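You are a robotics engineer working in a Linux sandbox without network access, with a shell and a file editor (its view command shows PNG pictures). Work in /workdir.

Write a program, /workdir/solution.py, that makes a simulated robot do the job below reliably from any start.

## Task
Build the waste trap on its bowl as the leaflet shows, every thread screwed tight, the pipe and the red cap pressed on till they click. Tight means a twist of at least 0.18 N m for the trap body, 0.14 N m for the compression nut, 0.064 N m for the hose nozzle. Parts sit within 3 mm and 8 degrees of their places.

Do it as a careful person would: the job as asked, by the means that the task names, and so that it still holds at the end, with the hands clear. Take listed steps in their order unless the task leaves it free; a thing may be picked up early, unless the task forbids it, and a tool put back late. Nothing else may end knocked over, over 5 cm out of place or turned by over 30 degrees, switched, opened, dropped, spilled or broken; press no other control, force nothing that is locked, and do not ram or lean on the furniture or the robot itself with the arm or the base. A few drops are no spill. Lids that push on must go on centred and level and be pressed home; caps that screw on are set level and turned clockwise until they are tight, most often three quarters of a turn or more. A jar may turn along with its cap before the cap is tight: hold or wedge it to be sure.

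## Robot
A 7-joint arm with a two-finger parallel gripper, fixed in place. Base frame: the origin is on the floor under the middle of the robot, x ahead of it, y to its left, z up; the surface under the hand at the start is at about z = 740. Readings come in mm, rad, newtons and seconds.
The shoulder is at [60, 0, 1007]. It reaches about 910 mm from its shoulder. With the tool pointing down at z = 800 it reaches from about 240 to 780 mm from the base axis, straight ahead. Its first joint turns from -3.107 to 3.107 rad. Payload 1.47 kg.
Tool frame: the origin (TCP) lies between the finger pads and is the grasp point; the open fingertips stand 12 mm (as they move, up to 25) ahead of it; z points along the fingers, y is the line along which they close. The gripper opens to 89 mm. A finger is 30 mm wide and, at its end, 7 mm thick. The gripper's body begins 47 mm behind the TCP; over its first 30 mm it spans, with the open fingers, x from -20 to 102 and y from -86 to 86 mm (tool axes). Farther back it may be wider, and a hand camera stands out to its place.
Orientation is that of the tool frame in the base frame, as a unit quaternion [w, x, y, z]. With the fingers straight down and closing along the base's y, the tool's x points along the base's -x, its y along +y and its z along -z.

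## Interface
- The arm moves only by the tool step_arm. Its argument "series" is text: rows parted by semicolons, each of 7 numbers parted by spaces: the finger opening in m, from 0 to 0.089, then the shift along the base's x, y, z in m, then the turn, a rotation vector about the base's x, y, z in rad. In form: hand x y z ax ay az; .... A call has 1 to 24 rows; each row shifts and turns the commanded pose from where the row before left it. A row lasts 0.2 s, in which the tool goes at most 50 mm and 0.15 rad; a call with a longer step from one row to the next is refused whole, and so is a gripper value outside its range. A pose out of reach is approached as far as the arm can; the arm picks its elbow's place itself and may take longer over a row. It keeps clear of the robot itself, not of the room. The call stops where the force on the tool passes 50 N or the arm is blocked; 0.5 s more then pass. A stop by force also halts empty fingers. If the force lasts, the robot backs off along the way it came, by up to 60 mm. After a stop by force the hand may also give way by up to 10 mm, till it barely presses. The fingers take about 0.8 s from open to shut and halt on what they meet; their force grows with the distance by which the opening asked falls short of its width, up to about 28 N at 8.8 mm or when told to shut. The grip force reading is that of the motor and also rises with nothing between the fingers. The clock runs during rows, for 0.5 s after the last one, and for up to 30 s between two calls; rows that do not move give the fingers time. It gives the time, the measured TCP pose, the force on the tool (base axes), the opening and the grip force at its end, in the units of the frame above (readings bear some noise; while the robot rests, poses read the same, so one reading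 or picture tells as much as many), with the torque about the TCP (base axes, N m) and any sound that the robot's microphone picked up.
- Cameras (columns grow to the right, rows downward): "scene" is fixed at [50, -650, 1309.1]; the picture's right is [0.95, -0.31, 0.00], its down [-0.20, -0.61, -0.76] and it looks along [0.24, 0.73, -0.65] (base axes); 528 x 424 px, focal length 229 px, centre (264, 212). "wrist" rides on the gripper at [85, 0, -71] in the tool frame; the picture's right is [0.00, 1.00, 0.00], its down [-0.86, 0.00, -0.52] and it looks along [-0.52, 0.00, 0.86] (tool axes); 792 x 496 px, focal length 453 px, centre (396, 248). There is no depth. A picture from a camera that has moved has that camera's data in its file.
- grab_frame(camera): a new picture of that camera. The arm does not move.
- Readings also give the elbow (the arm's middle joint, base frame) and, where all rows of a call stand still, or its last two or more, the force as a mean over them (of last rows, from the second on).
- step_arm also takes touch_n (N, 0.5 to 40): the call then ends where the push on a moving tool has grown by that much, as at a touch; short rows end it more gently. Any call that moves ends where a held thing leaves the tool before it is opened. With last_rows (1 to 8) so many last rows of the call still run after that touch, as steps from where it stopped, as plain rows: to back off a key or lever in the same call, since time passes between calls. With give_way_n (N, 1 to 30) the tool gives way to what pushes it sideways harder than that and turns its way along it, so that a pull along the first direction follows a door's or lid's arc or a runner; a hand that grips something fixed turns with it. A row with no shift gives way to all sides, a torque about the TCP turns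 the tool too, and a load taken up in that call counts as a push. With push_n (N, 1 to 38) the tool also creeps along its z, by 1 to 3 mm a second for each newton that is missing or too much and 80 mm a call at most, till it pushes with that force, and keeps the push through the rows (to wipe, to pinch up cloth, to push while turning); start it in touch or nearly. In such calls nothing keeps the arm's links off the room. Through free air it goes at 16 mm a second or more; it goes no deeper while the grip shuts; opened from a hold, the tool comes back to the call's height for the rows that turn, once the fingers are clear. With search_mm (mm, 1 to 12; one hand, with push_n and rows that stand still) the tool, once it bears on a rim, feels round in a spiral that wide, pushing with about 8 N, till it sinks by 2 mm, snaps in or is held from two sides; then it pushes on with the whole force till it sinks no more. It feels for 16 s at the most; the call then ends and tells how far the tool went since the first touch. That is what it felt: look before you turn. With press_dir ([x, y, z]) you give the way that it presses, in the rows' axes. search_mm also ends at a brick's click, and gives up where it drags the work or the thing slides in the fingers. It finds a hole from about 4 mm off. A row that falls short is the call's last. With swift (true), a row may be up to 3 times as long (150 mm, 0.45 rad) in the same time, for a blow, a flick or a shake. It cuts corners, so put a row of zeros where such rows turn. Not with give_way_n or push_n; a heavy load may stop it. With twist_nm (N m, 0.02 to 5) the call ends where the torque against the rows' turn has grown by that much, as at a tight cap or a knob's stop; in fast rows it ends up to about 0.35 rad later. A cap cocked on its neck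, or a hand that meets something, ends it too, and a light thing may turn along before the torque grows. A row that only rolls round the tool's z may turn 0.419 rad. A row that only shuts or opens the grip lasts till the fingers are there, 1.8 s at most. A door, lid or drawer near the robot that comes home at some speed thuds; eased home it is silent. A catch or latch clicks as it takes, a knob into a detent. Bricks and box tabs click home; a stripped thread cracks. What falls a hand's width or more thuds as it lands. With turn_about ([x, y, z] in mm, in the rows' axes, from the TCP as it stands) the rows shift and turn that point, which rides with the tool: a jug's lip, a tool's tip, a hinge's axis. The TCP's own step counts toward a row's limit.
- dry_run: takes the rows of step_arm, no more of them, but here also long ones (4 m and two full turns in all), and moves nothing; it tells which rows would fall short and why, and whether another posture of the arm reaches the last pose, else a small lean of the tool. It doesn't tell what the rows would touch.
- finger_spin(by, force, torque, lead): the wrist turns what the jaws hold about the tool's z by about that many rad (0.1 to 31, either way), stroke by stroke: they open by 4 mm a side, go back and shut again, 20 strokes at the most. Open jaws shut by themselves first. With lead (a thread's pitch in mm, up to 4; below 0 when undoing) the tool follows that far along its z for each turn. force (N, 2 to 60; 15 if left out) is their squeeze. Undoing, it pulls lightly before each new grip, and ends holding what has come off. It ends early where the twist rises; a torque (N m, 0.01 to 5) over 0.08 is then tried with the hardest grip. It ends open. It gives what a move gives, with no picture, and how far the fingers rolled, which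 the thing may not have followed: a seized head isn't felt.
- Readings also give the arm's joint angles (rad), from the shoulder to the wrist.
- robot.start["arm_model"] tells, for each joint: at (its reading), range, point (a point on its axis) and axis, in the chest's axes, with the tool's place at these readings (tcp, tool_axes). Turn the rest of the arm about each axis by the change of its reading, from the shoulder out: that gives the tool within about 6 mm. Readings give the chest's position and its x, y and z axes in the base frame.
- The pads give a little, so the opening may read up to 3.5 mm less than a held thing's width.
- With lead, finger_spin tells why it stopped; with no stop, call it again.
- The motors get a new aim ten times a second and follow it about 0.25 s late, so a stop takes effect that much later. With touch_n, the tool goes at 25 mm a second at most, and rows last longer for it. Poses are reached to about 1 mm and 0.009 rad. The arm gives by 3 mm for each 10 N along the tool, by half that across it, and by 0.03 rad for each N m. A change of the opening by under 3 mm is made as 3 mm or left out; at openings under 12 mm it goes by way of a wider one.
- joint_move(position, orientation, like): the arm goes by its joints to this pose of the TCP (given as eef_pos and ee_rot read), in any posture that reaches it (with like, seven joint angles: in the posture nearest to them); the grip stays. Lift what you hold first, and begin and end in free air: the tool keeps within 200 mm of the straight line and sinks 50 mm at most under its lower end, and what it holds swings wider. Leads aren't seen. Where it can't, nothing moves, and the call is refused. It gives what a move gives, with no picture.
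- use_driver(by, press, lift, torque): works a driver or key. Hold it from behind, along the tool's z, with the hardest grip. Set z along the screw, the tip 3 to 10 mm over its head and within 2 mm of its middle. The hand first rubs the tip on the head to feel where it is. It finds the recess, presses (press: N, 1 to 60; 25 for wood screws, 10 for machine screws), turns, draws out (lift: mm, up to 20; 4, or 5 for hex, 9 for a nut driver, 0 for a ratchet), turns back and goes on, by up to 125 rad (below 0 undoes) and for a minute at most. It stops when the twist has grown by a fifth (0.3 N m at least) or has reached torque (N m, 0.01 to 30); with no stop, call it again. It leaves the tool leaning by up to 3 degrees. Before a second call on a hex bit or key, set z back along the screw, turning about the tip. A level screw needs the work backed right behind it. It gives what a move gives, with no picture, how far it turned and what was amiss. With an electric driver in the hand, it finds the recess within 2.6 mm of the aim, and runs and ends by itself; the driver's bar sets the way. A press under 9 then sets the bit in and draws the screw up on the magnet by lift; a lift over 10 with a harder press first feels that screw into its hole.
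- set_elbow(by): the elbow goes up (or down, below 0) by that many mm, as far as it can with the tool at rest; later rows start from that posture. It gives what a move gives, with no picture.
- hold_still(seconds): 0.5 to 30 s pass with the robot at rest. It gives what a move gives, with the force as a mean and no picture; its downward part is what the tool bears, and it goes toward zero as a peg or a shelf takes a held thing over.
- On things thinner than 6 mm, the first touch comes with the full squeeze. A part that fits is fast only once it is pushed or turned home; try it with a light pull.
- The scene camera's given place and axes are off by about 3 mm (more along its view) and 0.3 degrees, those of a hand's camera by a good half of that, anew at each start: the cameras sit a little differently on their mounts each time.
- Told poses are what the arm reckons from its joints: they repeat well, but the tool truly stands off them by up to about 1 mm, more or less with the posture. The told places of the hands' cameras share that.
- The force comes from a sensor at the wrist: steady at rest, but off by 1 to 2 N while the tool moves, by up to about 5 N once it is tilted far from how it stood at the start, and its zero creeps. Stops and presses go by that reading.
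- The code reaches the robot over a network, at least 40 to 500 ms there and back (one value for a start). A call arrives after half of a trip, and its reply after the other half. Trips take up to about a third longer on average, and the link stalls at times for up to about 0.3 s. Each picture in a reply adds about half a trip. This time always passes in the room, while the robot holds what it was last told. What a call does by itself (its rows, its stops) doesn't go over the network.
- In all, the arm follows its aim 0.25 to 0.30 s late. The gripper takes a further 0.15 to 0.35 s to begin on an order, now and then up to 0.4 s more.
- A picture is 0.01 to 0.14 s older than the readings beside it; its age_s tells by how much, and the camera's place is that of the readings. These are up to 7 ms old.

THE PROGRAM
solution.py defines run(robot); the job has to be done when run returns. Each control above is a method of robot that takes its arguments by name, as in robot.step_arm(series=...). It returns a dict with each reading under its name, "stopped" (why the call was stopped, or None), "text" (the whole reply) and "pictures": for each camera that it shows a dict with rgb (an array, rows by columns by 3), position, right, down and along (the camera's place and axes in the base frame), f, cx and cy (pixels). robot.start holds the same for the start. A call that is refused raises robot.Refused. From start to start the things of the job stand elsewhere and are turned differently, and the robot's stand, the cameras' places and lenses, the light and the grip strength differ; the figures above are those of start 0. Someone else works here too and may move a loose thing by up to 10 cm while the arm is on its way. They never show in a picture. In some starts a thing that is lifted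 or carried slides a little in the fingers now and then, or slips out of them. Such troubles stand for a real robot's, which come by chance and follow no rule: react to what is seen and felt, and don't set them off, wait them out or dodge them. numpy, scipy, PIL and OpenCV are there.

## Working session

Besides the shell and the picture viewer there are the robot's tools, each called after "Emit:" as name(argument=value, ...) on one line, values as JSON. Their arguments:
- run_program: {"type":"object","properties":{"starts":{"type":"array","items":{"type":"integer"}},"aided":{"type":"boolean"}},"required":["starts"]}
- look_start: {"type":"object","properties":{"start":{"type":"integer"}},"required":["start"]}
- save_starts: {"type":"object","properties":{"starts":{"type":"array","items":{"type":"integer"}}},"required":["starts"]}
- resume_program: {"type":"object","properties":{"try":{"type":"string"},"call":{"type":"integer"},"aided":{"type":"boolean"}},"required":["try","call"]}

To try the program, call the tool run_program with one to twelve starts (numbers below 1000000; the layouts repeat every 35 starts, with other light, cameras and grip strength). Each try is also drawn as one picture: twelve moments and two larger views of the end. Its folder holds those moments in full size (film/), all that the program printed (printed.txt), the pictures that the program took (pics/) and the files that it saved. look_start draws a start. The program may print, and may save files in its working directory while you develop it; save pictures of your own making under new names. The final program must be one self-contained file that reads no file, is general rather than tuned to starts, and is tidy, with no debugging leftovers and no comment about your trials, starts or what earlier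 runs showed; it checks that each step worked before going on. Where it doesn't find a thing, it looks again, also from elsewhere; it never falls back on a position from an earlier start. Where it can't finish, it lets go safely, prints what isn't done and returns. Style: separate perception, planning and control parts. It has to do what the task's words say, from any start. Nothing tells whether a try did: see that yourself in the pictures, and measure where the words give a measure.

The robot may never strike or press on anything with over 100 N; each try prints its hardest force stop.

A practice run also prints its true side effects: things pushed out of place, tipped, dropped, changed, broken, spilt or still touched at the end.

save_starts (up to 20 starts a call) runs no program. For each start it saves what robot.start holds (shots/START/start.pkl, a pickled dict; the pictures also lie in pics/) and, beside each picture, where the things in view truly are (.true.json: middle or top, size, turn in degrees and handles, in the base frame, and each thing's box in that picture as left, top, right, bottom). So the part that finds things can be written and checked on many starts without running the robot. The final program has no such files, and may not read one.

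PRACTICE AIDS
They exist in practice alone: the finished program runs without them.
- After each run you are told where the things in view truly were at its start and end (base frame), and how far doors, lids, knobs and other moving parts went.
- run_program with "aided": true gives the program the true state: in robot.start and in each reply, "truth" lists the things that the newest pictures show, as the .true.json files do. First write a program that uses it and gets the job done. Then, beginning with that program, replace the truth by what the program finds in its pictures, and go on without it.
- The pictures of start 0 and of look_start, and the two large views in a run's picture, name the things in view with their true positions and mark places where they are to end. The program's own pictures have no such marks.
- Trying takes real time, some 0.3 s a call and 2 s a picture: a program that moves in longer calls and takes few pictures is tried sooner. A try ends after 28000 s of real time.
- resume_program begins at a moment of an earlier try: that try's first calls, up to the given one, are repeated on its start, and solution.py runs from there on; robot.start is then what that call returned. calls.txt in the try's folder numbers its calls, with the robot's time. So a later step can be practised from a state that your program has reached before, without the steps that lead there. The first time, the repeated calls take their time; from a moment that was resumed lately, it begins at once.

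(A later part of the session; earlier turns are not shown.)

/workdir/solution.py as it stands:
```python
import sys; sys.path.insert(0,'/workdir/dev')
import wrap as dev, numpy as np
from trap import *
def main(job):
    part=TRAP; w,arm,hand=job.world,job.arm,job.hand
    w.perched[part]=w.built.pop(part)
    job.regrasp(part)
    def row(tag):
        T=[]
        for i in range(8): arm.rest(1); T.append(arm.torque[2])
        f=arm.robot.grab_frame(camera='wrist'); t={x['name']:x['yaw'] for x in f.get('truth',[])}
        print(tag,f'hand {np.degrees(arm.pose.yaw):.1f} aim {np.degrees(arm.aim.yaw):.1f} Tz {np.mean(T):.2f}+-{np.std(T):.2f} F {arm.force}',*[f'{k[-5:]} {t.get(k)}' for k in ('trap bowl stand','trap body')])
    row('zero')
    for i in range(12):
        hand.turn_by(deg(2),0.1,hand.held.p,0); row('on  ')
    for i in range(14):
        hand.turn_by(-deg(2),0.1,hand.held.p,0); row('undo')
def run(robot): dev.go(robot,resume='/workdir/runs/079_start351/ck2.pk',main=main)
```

Emit:
resume_program(try="079_start351", call=161, aided=true)

```text
start 351: the program ran to its end; ended at 661 s after 278 calls; force stops 0; side effects: st body is still touched; picture: runs/082_start351/film.png
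truly, at the start (base frame, mm): trap bowl stand middle [403.0, 407.0, 770.0], turned -148.0 degrees; sealing ring middle [222.0, 529.0, 768.0], turned -51.0 degrees; compression washer middle [160.0, 607.0, 769.0], turned -51.0 degrees; flat washer middle [633.0, 172.0, 768.0], turned -35.0 degrees; trap body middle [277.0, 647.0, 787.0], turned -78.0 degrees; compression nut middle [232.0, 737.0, 761.0], turned -51.0 degrees; inlet pipe middle [732.0, 217.0, 764.0], turned 83.0 degrees; hose nozzle middle [599.0, 234.0, 769.0], turned 163.0 degrees; blanking cap middle [618.0, 332.0, 758.0], turned -55.0 degrees; trap parts board middle [246.0, 612.0, 754.0], turned -51.0 degrees
truly, at the end (base frame, mm): trap bowl stand middle [402.0, 408.0, 771.0], turned -148.0 degrees; compression washer middle [160.0, 607.0, 769.0], turned -51.0 degrees; flat washer middle [633.0, 172.0, 768.0], turned -35.0 degrees; trap body middle [413.0, 401.0, 825.0], turned -122.0 degrees; compression nut middle [232.0, 737.0, 761.0], turned -51.0 degrees; inlet pipe middle [732.0, 217.0, 764.0], turned 83.0 degrees; hose nozzle middle [599.0, 234.0, 769.0], turned 163.0 degrees; blanking cap middle [618.0, 332.0, 758.0], turned -55.0 degrees; trap parts board middle [246.0, 612.0, 754.0], turned -51.0 degrees; inlet parts board middle [624.0, 264.0, 759.0], turned -35.0 degrees; trap leaflet middle [636.0, 652.0, 873.0], turned -46.0 degrees
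zero hand 105.1 aim 104.9 Tz 0.10+-0.12 F [-0.1  0.3  0.5] stand -149.0  body -143.0
on   hand 103.2 aim 102.9 Tz 0.08+-0.17 F [-0.3  1.2  0.3] stand -149.0  body -143.0
on   hand 100.9 aim 100.9 Tz 0.12+-0.17 F [-0.2  0.  -0.1] stand -149.0  body -143.0
on   hand 98.9 aim 98.9 Tz 0.20+-0.21 F [-0.2  0.7  0.2] stand -149.0  body -144.0
on   hand 96.9 aim 96.9 Tz 0.20+-0.15 F [0.5 3.  0.1] stand -149.0  body -144.0
on   hand 94.8 aim 94.9 Tz 0.07+-0.16 F [-0.5  0.1  2.3] stand -149.0  body -144.0
on   hand 92.8 aim 92.9 Tz 0.09+-0.18 F [-0.2  0.6  0.3] stand -149.0  body -144.0
on   hand 90.6 aim 90.8 Tz -0.05+-0.10 F [-0.2  1.2  0.4] stand -149.0  body -144.0
on   hand 88.7 aim 88.8 Tz -0.08+-0.16 F [0.4 1.6 0.3] stand -149.0  body -144.0
on   hand 86.8 aim 86.8 Tz 0.23+-0.15 F [0.4 0.5 0.1] stand -149.0  body -144.0
on   hand 84.8 aim 84.8 Tz 0.04+-0.19 F [0.2 0.  0.2] stand -149.0  body -144.0
on   hand 82.9 aim 82.8 Tz 0.07+-0.18 F [0.2 0.  0. ] stand -149.0  body -144.0
on   hand 80.8 aim 80.8 Tz -0.05+-0.15 F [0.3 3.4 1.4] stand -149.0  body -144.0
undo hand 82.9 aim 82.8 Tz 0.01+-0.18 F [-0.2 -2.1  0.1] stand -149.0  body -144.0
undo hand 85.1 aim 84.8 Tz -0.10+-0.20 F [0.2 3.1 0.1] stand -148.0  body -143.0
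undo hand 86.7 aim 86.8 Tz -0.09+-0.22 F [0.2 0.1 0.5] stand -148.0  body -143.0
undo hand 88.5 aim 88.8 Tz -0.18+-0.27 F [ 0.1 -0.3  0.4] stand -148.0  body -143.0
undo hand 90.6 aim 90.8 Tz 0.07+-0.15 F [0.1 0.7 0.4] stand -148.0  body -141.0
undo hand 92.8 aim 92.9 Tz -0.00+-0.02 F [-0.7  0.3 -4.4] stand -148.0  body -139.0
undo hand 94.6 aim 94.9 Tz -0.02+-0.02 F [-3.6  1.1 -1.6] stand -148.0  body -137.0
undo hand 96.6 aim 96.9 Tz 0.01+-0.03 F [-0.1  0.2 -1.6] stand -148.0  body -135.0
undo hand 98.9 aim 98.9 Tz -0.00+-0.02 F [-3.9  0.8 -1.5] stand -148.0  body -132.0
undo hand 100.8 aim 100.9 Tz 0.00+-0.02 F [-0.5  0.5 -1.7] stand -148.0  body -131.0
undo hand 102.7 aim 102.9 Tz -0.01+-0.02 F [-0.2  0.4 -1.4] stand -148.0  body -129.0
undo hand 105.0 aim 104.9 Tz -0.01+-0.02 F [-0.1  0.3 -1.6] stand -148.0  body -126.0
undo hand 106.8 aim 106.9 Tz -0.00+-0.02 F [ 0.2  0.8 -1.8] stand -148.0  body -124.0
undo hand 109.0 aim 108.9 Tz -0.02+-0.02 F [ 0.2  0.4 -1.7] stand -148.0  body -122.0
```

```bash
cd /workdir && sed "s/PART;/SPOUT;/; s/ckN/ck6/; s/STEP/2/; s/NAMES/('trap bowl stand','inlet pipe','hose nozzle')/" /tmp/probe.tpl > solution.py; grep "^#" runs/079_start351/log.txt | sed -n '/^#45[4-9] /,/^#46[5-9] /p' | cut -c1-250 | head -12; grep -n "firm=\|twist=" dev/src_v[1-9]/15_kit.py | grep -i "nozzle\|0.064\|twist=0.1[0-9]*[,)]" | cut -c1-200 | head -30
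```

```text
#454 step_14  p=[460.7 436.  920. ] tl=0.3 j7=-2.62 F=[-0.4  0.2 -0.4] T=[-0.02, -0.05, -0.02] w=38.1/38 ff=0.0 
#455 step_1  p=[461.  436.  920.4] tl=0.2 j7=-2.62 F=[-0.2  0.4 -0. ] T=[-0.06, -0.05, 0.0] w=28.6/0 ff=28.0 
#456 step_24 {'twist_nm': 0.18} p=[460.9 436.  918.9] tl=0.2 j7=0.59 F=[-0.2  0.5  0. ] T=[-0.08, -0.05, 0.01] w=28.6/0 ff=28.3 
#457 step_13 {'twist_nm': 0.18} p=[460.9 436.2 918.4] tl=0.3 j7=2.10 F=[0.1 0.7 0.3] T=[-0.02, -0.06, -0.04] w=28.6/0 ff=27.6 ['stopped in row 12: the torque grew by the amount asked; the commanded ']
#458 step_1  p=[461.  436.2 918.4] tl=0.3 j7=2.09 F=[-0.1  0.3  0.2] T=[-0.04, -0.03, 0.0] w=37.7/38 ff=0.1 
#459 step_1  p=[460.9 436.2 918.3] tl=0.3 j7=2.09 F=[-0.1  0.3  0.3] T=[-0.04, -0.03, 0.0] w=37.7/38 ff=0.0 
#460 step_7  p=[461.7 435.9 918.8] tl=0.5 j7=-0.51 F=[-0.3  0.2 -0.1] T=[-0.03, -0.06, -0.01] w=37.7/38 ff=0.0 
#461 step_1  p=[461.  436.1 918.1] tl=0.3 j7=-0.50 F=[-0.7  0.1  0.1] T=[-0.05, 0.02, -0.02] w=28.6/0 ff=27.6 
#462 finge {'by': 0.6, 'force': 60, 'torque': 0.0736, 'lead': 2.3333333333333335} p=[461.  436.3 918. ] tl=0.3 j7=-0.48 F=[-0.1  0.4  0.2] T=[-0.04, -0.05, -0.01] w=43.5/0 ff=0.0 ['fingers rolled: 0.017', 'strokes: 2', 'stopped: the twist at the wris
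#463 finge {'by': 0.25, 'force': 60, 'torque': 0.18, 'lead': 2.3333333333333335} p=[461.1 436.6 918. ] tl=0.3 j7=-0.42 F=[-0.1  0.3  0. ] T=[-0.04, -0.01, 0.0] w=42.5/44 ff=0.1 ['fingers rolled: 0.017', 'strokes: 2', 'stopped: the twist at the wrist 
#464 finge {'by': 0.25, 'force': 60, 'torque': 0.18, 'lead': 2.3333333333333335} p=[461.1 436.9 918.3] tl=0.8 j7=-0.34 F=[-0.1  0.5  0.1] T=[-0.05, -0.03, -0.01] w=42.8/42 ff=0.0 ['fingers rolled: 0.017', 'strokes: 2', 'stopped: the twist at the wris
#465 step_1  p=[461.1 436.9 918.3] tl=0.8 j7=-0.34 F=[-0.1  0.5  0.1] T=[-0.06, -0.04, -0.01] w=42.8/43 ff=0.1 
dev/src_v1/15_kit.py:64:SPOUT = Part('hose nozzle', NOZZLE, Paint.GREY, Pose([-BRANCH, 0, 151]), 11, aslant=True, grip=(14.3, 3), thread=7, twist=0.12)
dev/src_v2/15_kit.py:67:             aslant=True, grip=(14.3, 3), thread=7, twist=0.12)
dev/src_v3/15_kit.py:69:             laid=deg(100), aslant=True, grip=(14.3, 3), thread=7, twist=0.12)
dev/src_v4/15_kit.py:62:            keyed=True, lead_in=deg(2), grip=(24.8, 56), thread=9, twist=0.18, firm=0.32)
dev/src_v4/15_kit.py:66:               grip=(28.3, 3), thread=9, twist=0.14, firm=0.3)
dev/src_v4/15_kit.py:70:             laid=deg(100), aslant=True, grip=(14.3, 3), thread=7, twist=0.064, firm=0.18)
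dev/src_v5/15_kit.py:66:            keyed=True, lead_in=deg(2), grip=(24.8, 56), thread=9, twist=0.18, firm=0.32)
dev/src_v5/15_kit.py:70:               grip=(28.3, 3), thread=9, twist=0.14, firm=0.3)
dev/src_v5/15_kit.py:74:             laid=deg(100), aslant=True, grip=(14.3, 3), thread=7, twist=0.064, firm=0.18)
dev/src_v6/15_kit.py:66:            keyed=True, lead_in=deg(2), grip=(24.8, 56), thread=9, twist=0.18, firm=0.32)
dev/src_v6/15_kit.py:70:               grip=(28.3, 3), thread=9, twist=0.14, firm=0.3)
dev/src_v6/15_kit.py:74:             laid=deg(100), aslant=True, grip=(14.3, 3), thread=7, twist=0.064, firm=0.18)
dev/src_v7/15_kit.py:66:            keyed=True, lead_in=deg(2), grip=(24.8, 56), thread=9, twist=0.18, firm=0.32)
dev/src_v7/15_kit.py:70:               grip=(28.3, 3), thread=9, twist=0.14, firm=0.3)
dev/src_v7/15_kit.py:74:             laid=deg(100), aslant=True, grip=(14.3, 3), thread=7, twist=0.064, firm=0.18)
dev/src_v8/15_kit.py:66:            keyed=True, lead_in=deg(2), grip=(24.8, 56), thread=9, twist=0.18, firm=0.32)
dev/src_v8/15_kit.py:70:               grip=(28.3, 3), thread=9, twist=0.14, firm=0.3)
dev/src_v8/15_kit.py:74:             laid=deg(100), aslant=True, grip=(14.3, 3), thread=7, twist=0.064, firm=0.18)
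dev/src_v9/15_kit.py:68:            keyed=True, lead_in=deg(2), grip=(24.8, 56), thread=9, twist=0.18, firm=0.32)
dev/src_v9/15_kit.py:72:               grip=(28.3, 3), thread=9, twist=0.14, firm=0.3)
dev/src_v9/15_kit.py:76:             laid=deg(100), aslant=True, grip=(14.3, 3), thread=7, twist=0.064, firm=0.18)
```

Emit:
resume_program(try="079_start351", call=474, aided=true)

```text
start 351: the program ran to its end; ended at 1374 s after 276 calls; force stops 0; side effects: st nozzle is still touched; picture: runs/083_start351/film.png
truly, at the start (base frame, mm): trap bowl stand middle [403.0, 407.0, 770.0], turned -148.0 degrees; sealing ring middle [222.0, 529.0, 768.0], turned -51.0 degrees; compression washer middle [160.0, 607.0, 769.0], turned -51.0 degrees; flat washer middle [633.0, 172.0, 768.0], turned -35.0 degrees; trap body middle [277.0, 647.0, 787.0], turned -78.0 degrees; compression nut middle [232.0, 737.0, 761.0], turned -51.0 degrees; inlet pipe middle [732.0, 217.0, 764.0], turned 83.0 degrees; hose nozzle middle [599.0, 234.0, 769.0], turned 163.0 degrees; blanking cap middle [618.0, 332.0, 758.0], turned -55.0 degrees; trap parts board middle [246.0, 612.0, 754.0], turned -51.0 degrees
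truly, at the end (base frame, mm): trap bowl stand middle [402.0, 407.0, 770.0], turned -154.0 degrees; sealing ring middle [402.0, 406.0, 788.0], turned -81.0 degrees; trap body middle [408.0, 395.0, 825.0], turned -154.0 degrees; compression nut middle [402.0, 407.0, 858.0], turned -106.0 degrees; inlet pipe middle [424.0, 418.0, 875.0], turned -153.0 degrees; hose nozzle middle [461.0, 436.0, 908.0], turned -151.0 degrees; blanking cap middle [618.0, 332.0, 758.0], turned -55.0 degrees; trap leaflet middle [636.0, 652.0, 873.0], turned -46.0 degrees; inlet parts board middle [624.0, 264.0, 759.0], turned -35.0 degrees; trap parts board middle [245.0, 612.0, 754.0], turned -51.0 degrees
73.0
on   hand 28.2 aim 28.2 Tz 0.10+-0.01 F [0.  0.1 0.1] stand -154.0  pipe -154.0 ozzle -175.0
on   hand 26.4 aim 26.2 Tz 0.12+-0.05 F [ 0.2 -0.1  0.3] stand -154.0  pipe -154.0 ozzle -176.0
on   hand 24.4 aim 24.2 Tz 0.11+-0.02 F [0.1 0.1 0.3] stand -154.0  pipe -154.0 ozzle -176.0
on   hand 22.3 aim 22.2 Tz 0.02+-0.01 F [0.  0.3 0.2] stand -154.0  pipe -154.0 ozzle -176.0
on   hand 20.1 aim 20.1 Tz -0.05+-0.08 F [-0.4  0.3  0.2] stand -154.0  pipe -154.0 ozzle -176.0
on   hand 18.3 aim 18.1 Tz 0.20+-0.03 F [ 0.4 -0.4  0.2] stand -154.0  pipe -154.0 ozzle -176.0
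on   hand 16.6 aim 16.1 Tz 0.20+-0.07 F [ 0.4 -0.   0.2] stand -154.0  pipe -154.0 ozzle -176.0
on   hand 14.9 aim 14.1 Tz 0.34+-0.03 F [ 2.4 -0.6  0.2] stand -154.0  pipe -154.0 ozzle -177.0
on   hand 12.9 aim 12.1 Tz 0.33+-0.04 F [ 0.1 -1.   0.4] stand -154.0  pipe -154.0 ozzle -177.0
on   hand 10.6 aim 10.1 Tz 0.36+-0.02 F [ 0.2 -2.7  0.2] stand -154.0  pipe -154.0 ozzle -177.0
on   hand 8.4 aim 8.1 Tz 0.31+-0.01 F [ 2.  -0.9  0. ] stand -154.0  pipe -154.0 ozzle -177.0
on   hand 6.3 aim 6.1 Tz 0.18+-0.06 F [ 0.4 -3.1  0.6] stand -154.0  pipe -154.0 ozzle -177.0
undo hand 8.1 aim 8.1 Tz -0.02+-0.02 F [-1.3 -0.7  0.1] stand -154.0  pipe -154.0 ozzle -175.0
undo hand 10.1 aim 10.1 Tz 0.07+-0.05 F [-1.3 -2.   0.3] stand -154.0  pipe -154.0 ozzle -174.0
undo hand 11.8 aim 12.1 Tz -0.10+-0.02 F [-0.4 -0.   0.1] stand -154.0  pipe -154.0 ozzle -172.0
undo hand 14.0 aim 14.1 Tz -0.10+-0.01 F [-0.1  0.1  0. ] stand -154.0  pipe -154.0 ozzle -170.0
undo hand 15.9 aim 16.1 Tz -0.09+-0.01 F [-0.1  0.2  0.2] stand -154.0  pipe -154.0 ozzle -168.0
undo hand 17.9 aim 18.1 Tz -0.06+-0.01 F [-0.2  0.3  0.2] stand -154.0  pipe -154.0 ozzle -167.0
undo hand 20.0 aim 20.1 Tz -0.07+-0.01 F [-0.   0.   0.2] stand -154.0  pipe -154.0 ozzle -164.0
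undo hand 22.0 aim 22.2 Tz -0.07+-0.01 F [-0.3  0.2  0.1] stand -154.0  pipe -154.0 ozzle -163.0
undo hand 24.0 aim 24.2 Tz -0.06+-0.01 F [-0.3  0.1  0.1] stand -154.0  pipe -154.0 ozzle -161.0
undo hand 26.1 aim 26.2 Tz -0.05+-0.01 F [-0.3  0.2 -0.1] stand -154.0  pipe -154.0 ozzle -159.0
undo hand 28.2 aim 28.2 Tz -0.04+-0.01 F [-0.1  0.1 -0.2] stand -154.0  pipe -154.0 ozzle -156.0
undo hand 30.0 aim 30.2 Tz -0.03+-0.01 F [ 0.1 -0.1 -0.1] stand -154.0  pipe -154.0 ozzle -155.0
undo hand 32.2 aim 32.2 Tz -0.02+-0.00 F [ 0.  -0.1  0.1] stand -154.0  pipe -153.0 ozzle -153.0
undo hand 34.1 aim 34.2 Tz -0.02+-0.00 F [-0.5 -0.  -0.2] stand -154.0  pipe -153.0 ozzle -151.0
```

```bash
cd /workdir; sed "s/PART;/LOCKNUT;/; s/ckN/ck4/; s/STEP/2/; s/range(12)/range(6)/; s/range(14)/range(18)/; s/range(8)/range(6)/; s/NAMES/('trap bowl stand','trap body','compression nut')/; s/ F {arm.force}//" /tmp/probe.tpl > solution.py; grep "^#" runs/079_start351/log.txt | sed -n '/^#28[5-9] /,/^#299 /p' | cut -c1-250 | head -14
```

```text
#285 step_1  p=[402.8 408.  877.8] tl=0.1 j7=2.69 F=[-0.1  0.3  0.4] T=[-0.04, -0.01, -0.01] w=66.0/66 ff=0.1 
#286 step_14  p=[403.2 408.4 878. ] tl=0.2 j7=-2.71 F=[-0.4  0.1  0.3] T=[-0.02, -0.04, -0.01] w=66.0/66 ff=0.1 
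#287 step_1  p=[403.5 407.8 878.2] tl=0.1 j7=-2.70 F=[ 0.3 -0.1  0.5] T=[-0.04, -0.01, -0.01] w=56.8/0 ff=27.1 
#288 step_24 {'twist_nm': 0.3} p=[401.7 406.9 876.4] tl=0.3 j7=0.61 F=[-1.9 -2.5  1.3] T=[-0.01, -0.04, 0.0] w=56.8/0 ff=27.2 
#289 step_10 {'twist_nm': 0.3} p=[402.3 407.9 875.8] tl=0.3 j7=2.00 F=[-3.4 -0.6  0.7] T=[-0.04, -0.01, 0.02] w=56.8/0 ff=27.5 
#290 step_2 {'twist_nm': 0.3} p=[402.6 407.4 875.8] tl=0.1 j7=2.11 F=[-1.5 -1.   0.4] T=[-0.08, -0.03, -0.04] w=56.4/0 ff=26.9 ['stopped in row 2: the torque grew by the amount asked; the commanded p']
#291 step_1  p=[402.8 408.1 875.6] tl=0.1 j7=2.10 F=[-0.6 -0.6  0.5] T=[-0.04, -0.05, -0.01] w=65.6/66 ff=0.0 
#292 step_1  p=[402.7 408.1 875.6] tl=0.1 j7=2.10 F=[-0.2  0.1  0.2] T=[-0.02, -0.02, -0.01] w=65.6/66 ff=0.0 
#293 step_7  p=[403.  408.6 876.2] tl=0.3 j7=-0.53 F=[0.  0.6 0.5] T=[-0.08, -0.01, -0.01] w=65.6/66 ff=0.1 
#294 step_1  p=[402.8 408.3 876.1] tl=0.1 j7=-0.53 F=[-0.1  0.4  0.5] T=[-0.04, 0.02, 0.02] w=56.8/0 ff=27.2 
#295 finge {'by': 0.6, 'force': 60, 'torque': 0.161, 'lead': 3.0} p=[403.  408.6 876.6] tl=0.2 j7=-0.41 F=[-0.2  0.4  0.4] T=[-0.08, -0.02, 0.0] w=71.7/0 ff=0.0 ['fingers rolled: 0.017', 'strokes: 2', 'stopped: the twist at the wrist rose to the torq
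#296 finge {'by': 0.25, 'force': 60, 'torque': 0.3, 'lead': 3.0} p=[403.  408.5 876.7] tl=0.2 j7=-0.21 F=[-0.2  0.2  0.1] T=[0.02, -0.03, 0.0] w=70.4/72 ff=0.0 ['fingers rolled: 0.017', 'strokes: 2', 'stopped: the twist at the wrist rose to the torqu
#297 finge {'by': 0.25, 'force': 60, 'torque': 0.3, 'lead': 3.0} p=[402.8 408.6 876.5] tl=0.3 j7=-0.14 F=[-0.2  0.3  0.1] T=[-0.06, 0.0, -0.01] w=69.7/70 ff=0.1 ['fingers rolled: 0.017', 'strokes: 2', 'stopped: the twist at the wrist rose to the torq
#298 step_1  p=[402.7 408.5 876.5] tl=0.3 j7=-0.14 F=[-0.1  0.4  0.1] T=[-0.06, -0.04, -0.01] w=69.7/71 ff=0.0 
```

Emit:
resume_program(try="079_start351", call=307, aided=true)

```text
start 351: the program ran to its end; ended at 913 s after 206 calls; force stops 0; side effects: st nut is still touched; picture: runs/084_start351/film.png
truly, at the start (base frame, mm): trap bowl stand middle [403.0, 407.0, 770.0], turned -148.0 degrees; sealing ring middle [222.0, 529.0, 768.0], turned -51.0 degrees; compression washer middle [160.0, 607.0, 769.0], turned -51.0 degrees; flat washer middle [633.0, 172.0, 768.0], turned -35.0 degrees; trap body middle [277.0, 647.0, 787.0], turned -78.0 degrees; compression nut middle [232.0, 737.0, 761.0], turned -51.0 degrees; inlet pipe middle [732.0, 217.0, 764.0], turned 83.0 degrees; hose nozzle middle [599.0, 234.0, 769.0], turned 163.0 degrees; blanking cap middle [618.0, 332.0, 758.0], turned -55.0 degrees; trap parts board middle [246.0, 612.0, 754.0], turned -51.0 degrees
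truly, at the end (base frame, mm): trap bowl stand middle [401.0, 407.0, 770.0], turned -158.0 degrees; compression washer middle [401.0, 407.0, 860.0], turned -95.0 degrees; flat washer middle [633.0, 172.0, 768.0], turned -35.0 degrees; trap body middle [406.0, 394.0, 825.0], turned -160.0 degrees; compression nut middle [401.0, 407.0, 858.0], turned -81.0 degrees; inlet pipe middle [732.0, 217.0, 764.0], turned 83.0 degrees; hose nozzle middle [599.0, 234.0, 769.0], turned 163.0 degrees; blanking cap middle [618.0, 332.0, 758.0], turned -55.0 degrees; trap parts board middle [245.0, 612.0, 754.0], turned -51.0 degrees; inlet parts board middle [624.0, 264.0, 759.0], turned -35.0 degrees; trap leaflet middle [636.0, 652.0, 873.0], turned -46.0 degrees
zero hand 60.0 aim 59.9 Tz -0.01+-0.00 stand -154.0  body -154.0 n nut -106.0
on   hand 58.0 aim 57.9 Tz -0.00+-0.02 stand -154.0  body -154.0 n nut -108.0
on   hand 56.5 aim 55.9 Tz 0.42+-0.08 stand -154.0  body -155.0 n nut -109.0
on   hand 54.6 aim 53.9 Tz 0.54+-0.09 stand -155.0  body -156.0 n nut -110.0
on   hand 53.0 aim 51.9 Tz 0.62+-0.08 stand -156.0  body -157.0 n nut -112.0
on   hand 50.6 aim 49.9 Tz 0.54+-0.10 stand -157.0  body -159.0 n nut -114.0
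on   hand 48.8 aim 47.9 Tz 0.60+-0.05 stand -158.0  body -161.0 n nut -115.0
undo hand 49.8 aim 49.9 Tz -0.01+-0.00 stand -158.0  body -161.0 n nut -114.0
undo hand 52.0 aim 51.9 Tz -0.02+-0.01 stand -158.0  body -161.0 n nut -112.0
undo hand 53.7 aim 53.9 Tz 0.02+-0.01 stand -158.0  body -161.0 n nut -111.0
undo hand 55.5 aim 55.9 Tz -0.19+-0.03 stand -158.0  body -161.0 n nut -109.0
undo hand 57.6 aim 57.9 Tz -0.15+-0.03 stand -158.0  body -160.0 n nut -107.0
undo hand 59.6 aim 59.9 Tz -0.17+-0.03 stand -158.0  body -160.0 n nut -105.0
undo hand 61.8 aim 61.9 Tz -0.10+-0.01 stand -158.0  body -160.0 n nut -103.0
undo hand 63.6 aim 63.9 Tz -0.16+-0.02 stand -158.0  body -160.0 n nut -101.0
undo hand 65.7 aim 65.9 Tz -0.14+-0.02 stand -158.0  body -160.0 n nut -99.0
undo hand 67.8 aim 67.9 Tz -0.01+-0.01 stand -158.0  body -160.0 n nut -97.0
undo hand 70.0 aim 69.9 Tz -0.01+-0.00 stand -158.0  body -160.0 n nut -95.0
undo hand 71.7 aim 71.9 Tz -0.11+-0.01 stand -158.0  body -160.0 n nut -93.0
undo hand 73.7 aim 73.9 Tz -0.10+-0.02 stand -158.0  body -160.0 n nut -91.0
undo hand 75.9 aim 75.9 Tz -0.02+-0.00 stand -158.0  body -160.0 n nut -89.0
undo hand 78.0 aim 77.9 Tz -0.08+-0.01 stand -158.0  body -160.0 n nut -87.0
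undo hand 79.9 aim 79.9 Tz -0.08+-0.00 stand -158.0  body -160.0 n nut -85.0
undo hand 82.1 aim 81.9 Tz -0.05+-0.00 stand -158.0  body -160.0 n nut -83.0
undo hand 84.0 aim 83.9 Tz -0.02+-0.01 stand -158.0  body -160.0 n nut -81.0
```

```bash
cd /workdir; cp dev/cand_080.py solution.py; grep -n "^BODY\|^NUT\|^BOWL\|^SEALING\|^NOZZLE\|^PIPE\|^STAND\|^PLATE" -A4 dev/src/10_shapes.py | cut -c1-220 | head -50; python3 dev/pk.py 2 1.0 c150,20,650,440 079_351:23 079_351:24 079_351:25 079_351:26
```

```text
199:BOWL = Shape(Lathe([(0, 12), (28.9, 12), (28.9, 27.9), (37.9, 27.9), (37.9, 28), (28.9, 28), (28.9, 46), (23.8, 46),
200-                    (23.8, 60.2), (23, 61), (20.8, 61), (20.8, 19.6), (0, 19.6)]))
201:SEALING_RING = Shape(Lathe([(25.3, 0), (28, 0), (28.9, 0.9), (28.9, 3.1), (28, 4), (25.3, 4), (24.4, 3.1), (24.4, 0.9)]))
202:BODY = Shape(Lathe([(24.7, 0), (29.9, 0), (29.9, 14), (26.9, 14), (26.9, 52.5), (24.8, 54), (24.8, 70), (23.2, 70),
203-                    (23.2, 66.2), (20.1, 66.2), (20.1, 14), (24.7, 14)]),
204-             Lathe([(15, 24), (18.9, 24), (18.9, 41.8), (21.9, 41.8), (21.9, 56), (16.7, 56), (16.7, 45), (15, 45)],
205-                   sideways(33)))
206-BLUE_WASHER = Shape(Lathe([(20, 0), (22.4, 0), (22.7, 6.5), (22.2, 7), (20.5, 7), (20, 6.5)]))
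207:NUT = Shape(Lathe([(25.6, 0), (28.3, 0), (28.3, 16.5), (27, 18), (21.5, 18), (20.6, 17), (20.6, 15), (25.6, 15)]))
208:PIPE = Shape(Lathe([(17, 0), (19, 0), (19.9, 1), (19.9, 76), (27.3, 76), (27.3, 90), (23.5, 90), (23.5, 80), (17, 80)]),
209-             Lathe([(0, 18), (9.5, 18), (9.5, 60), (0, 60)], sideways(52)),
210-             Lathe([(0, 42.5), (10.9, 45), (10.9, 70.5), (9.5, 72), (7.3, 72), (7.3, 55), (0, 55)], Pose([66, 0, 0])))
211:NOZZLE = Shape(Lathe([(11.3, 0), (14.3, 0), (14.3, 13), (13.2, 14), (10.4, 14), (10.4, 23.8), (9, 24.2), (9, 33.1),
212-                      (8.2, 34), (6.4, 34), (6.4, 12), (11.3, 12)]))
213-CAP = Shape(Lathe([(10, 0), (11.8, 0), (11.8, 11.8), (7, 12.6), (0, 13), (0, 10), (9.2, 10)]))
214-FLAT_WASHER = Shape(Lathe([(18.3, 0), (22.9, 0), (22.9, 4), (18.3, 4)]))
215-
216:PLATE = Shape(Block((-70, 70), (-70, 70), (0, SLAB)))
217-LUG = Shape(Block((37, 51.3), (-7, 7), (14, 28)))
218:STAND = Shape(*BOWL.pieces, *PLATE.pieces, *LUG.pieces)
219-BOARD = Shape(Block((-115, 115), (-140, 140), (0, SLAB)))
220-TRAP_PEGS = Shape(peg(50, -70, (28.5, 26), (23.5, 28)), peg(-50, -70, (22.5, 26), (19, 28)))
221-INLET_PEGS = Shape(peg(60, -70, (22.5, 26), (17.3, 28)), peg(33, 64, (16, 38)))
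222-LEAF = Shape(Block((-210, 210), (0, 3), (0, 282), Pose([0, -96.5, 0], turn(deg(-20) * X))))
```

View /workdir/out/m.png

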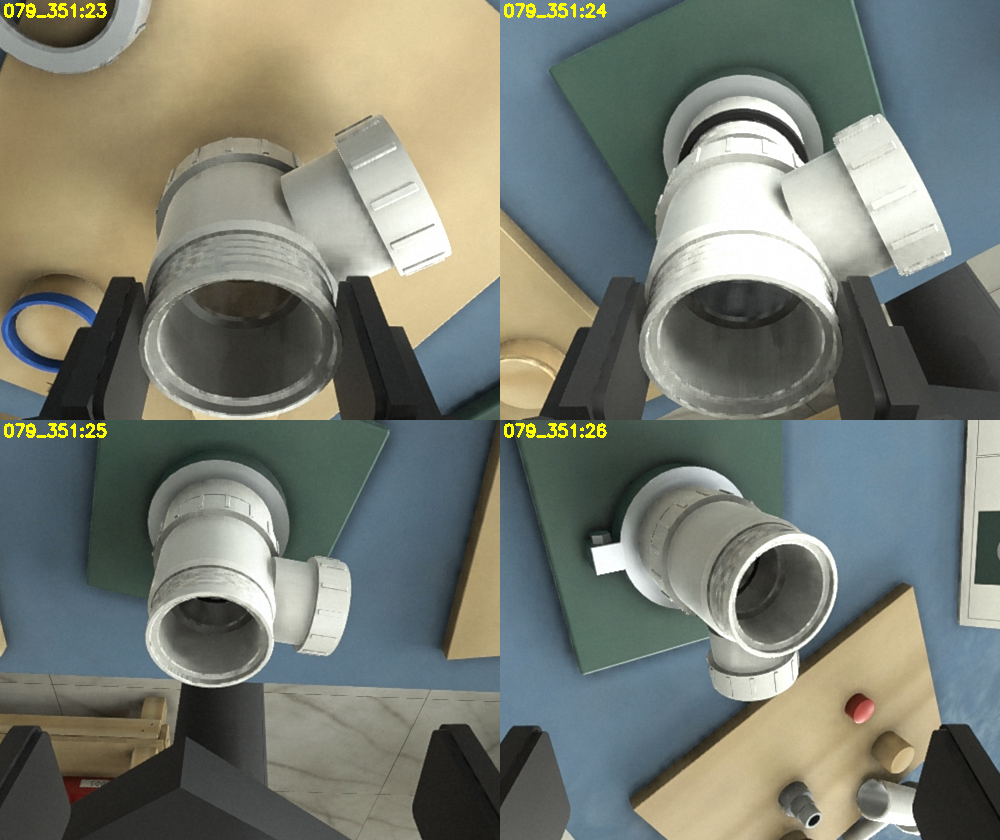

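```bash
cd /workdir; ls dev dev/src; wc -l dev/src/*; cat /tmp/probe.tpl; cat /tmp/rs.sh
```

```text
dev:
__pycache__
build.py
cand_076.py
cand_077.py
cand_080.py
cover.py
crop.py
data.py
ed.py
fallback_046.py
fallback_067.py
geo.py
holds.py
leaf.py
lg.sh
meas.py
meas2.py
mont.py
ov.py
par.sh
pk.py
sh.py
smoke.py
sol_dev.py
sol_inject.py
src
src_v1
src_v10
src_v11
src_v2
src_v3
src_v4
src_v5
src_v6
src_v7
src_v8
src_v9
sum.py
trap.py
truth.py
tw.py
v.sh
viz.py
wrap.py
xlib.py
yw.py

dev/src:
00_head.py
10_shapes.py
15_kit.py
20_vision.py
24_layout.py
26_parts.py
28_world.py
30_chain.py
40_plan.py
50_control.py
60_job.py
   135 dev/src/00_head.py
   223 dev/src/10_shapes.py
    82 dev/src/15_kit.py
   237 dev/src/20_vision.py
   103 dev/src/24_layout.py
   325 dev/src/26_parts.py
   201 dev/src/28_world.py
    91 dev/src/30_chain.py
   564 dev/src/40_plan.py
   368 dev/src/50_control.py
   418 dev/src/60_job.py
  2747 total
import sys; sys.path.insert(0,'/workdir/dev')
import wrap as dev, numpy as np
from trap import *
def main(job):
    part=PART; w,arm,hand=job.world,job.arm,job.hand
    w.perched[part]=w.built.pop(part)
    job.regrasp(part)
    def row(tag):
        T=[]
        for i in range(8): arm.rest(1); T.append(arm.torque[2])
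        f=arm.robot.grab_frame(camera='wrist'); t={x['name']:x['yaw'] for x in f.get('truth',[])}
        print(tag,f'hand {np.degrees(arm.pose.yaw):.1f} aim {np.degrees(arm.aim.yaw):.1f} Tz {np.mean(T):.2f}+-{np.std(T):.2f} F {arm.force}',*[f'{k[-5:]} {t.get(k)}' for k in NAMES])
    row('zero')
    for i in range(12):
        hand.turn_by(deg(STEP),0.1,hand.held.p,0); row('on  ')
    for i in range(14):
        hand.turn_by(-deg(STEP),0.1,hand.held.p,0); row('undo')
def run(robot): dev.go(robot,resume='/workdir/runs/079_start351/ckN.pk',main=main)
#!/bin/bash
# rs.sh run_start pic stop [most]
cat > /workdir/solution.py <<F
import sys; sys.path.insert(0,'/workdir/dev')
import wrap
def run(robot): wrap.go(robot,resume='/workdir/runs/${1%_*}_start${1#*_}/$2.pk',stop='$3',most=${4:-3},surveys=2)
F
```

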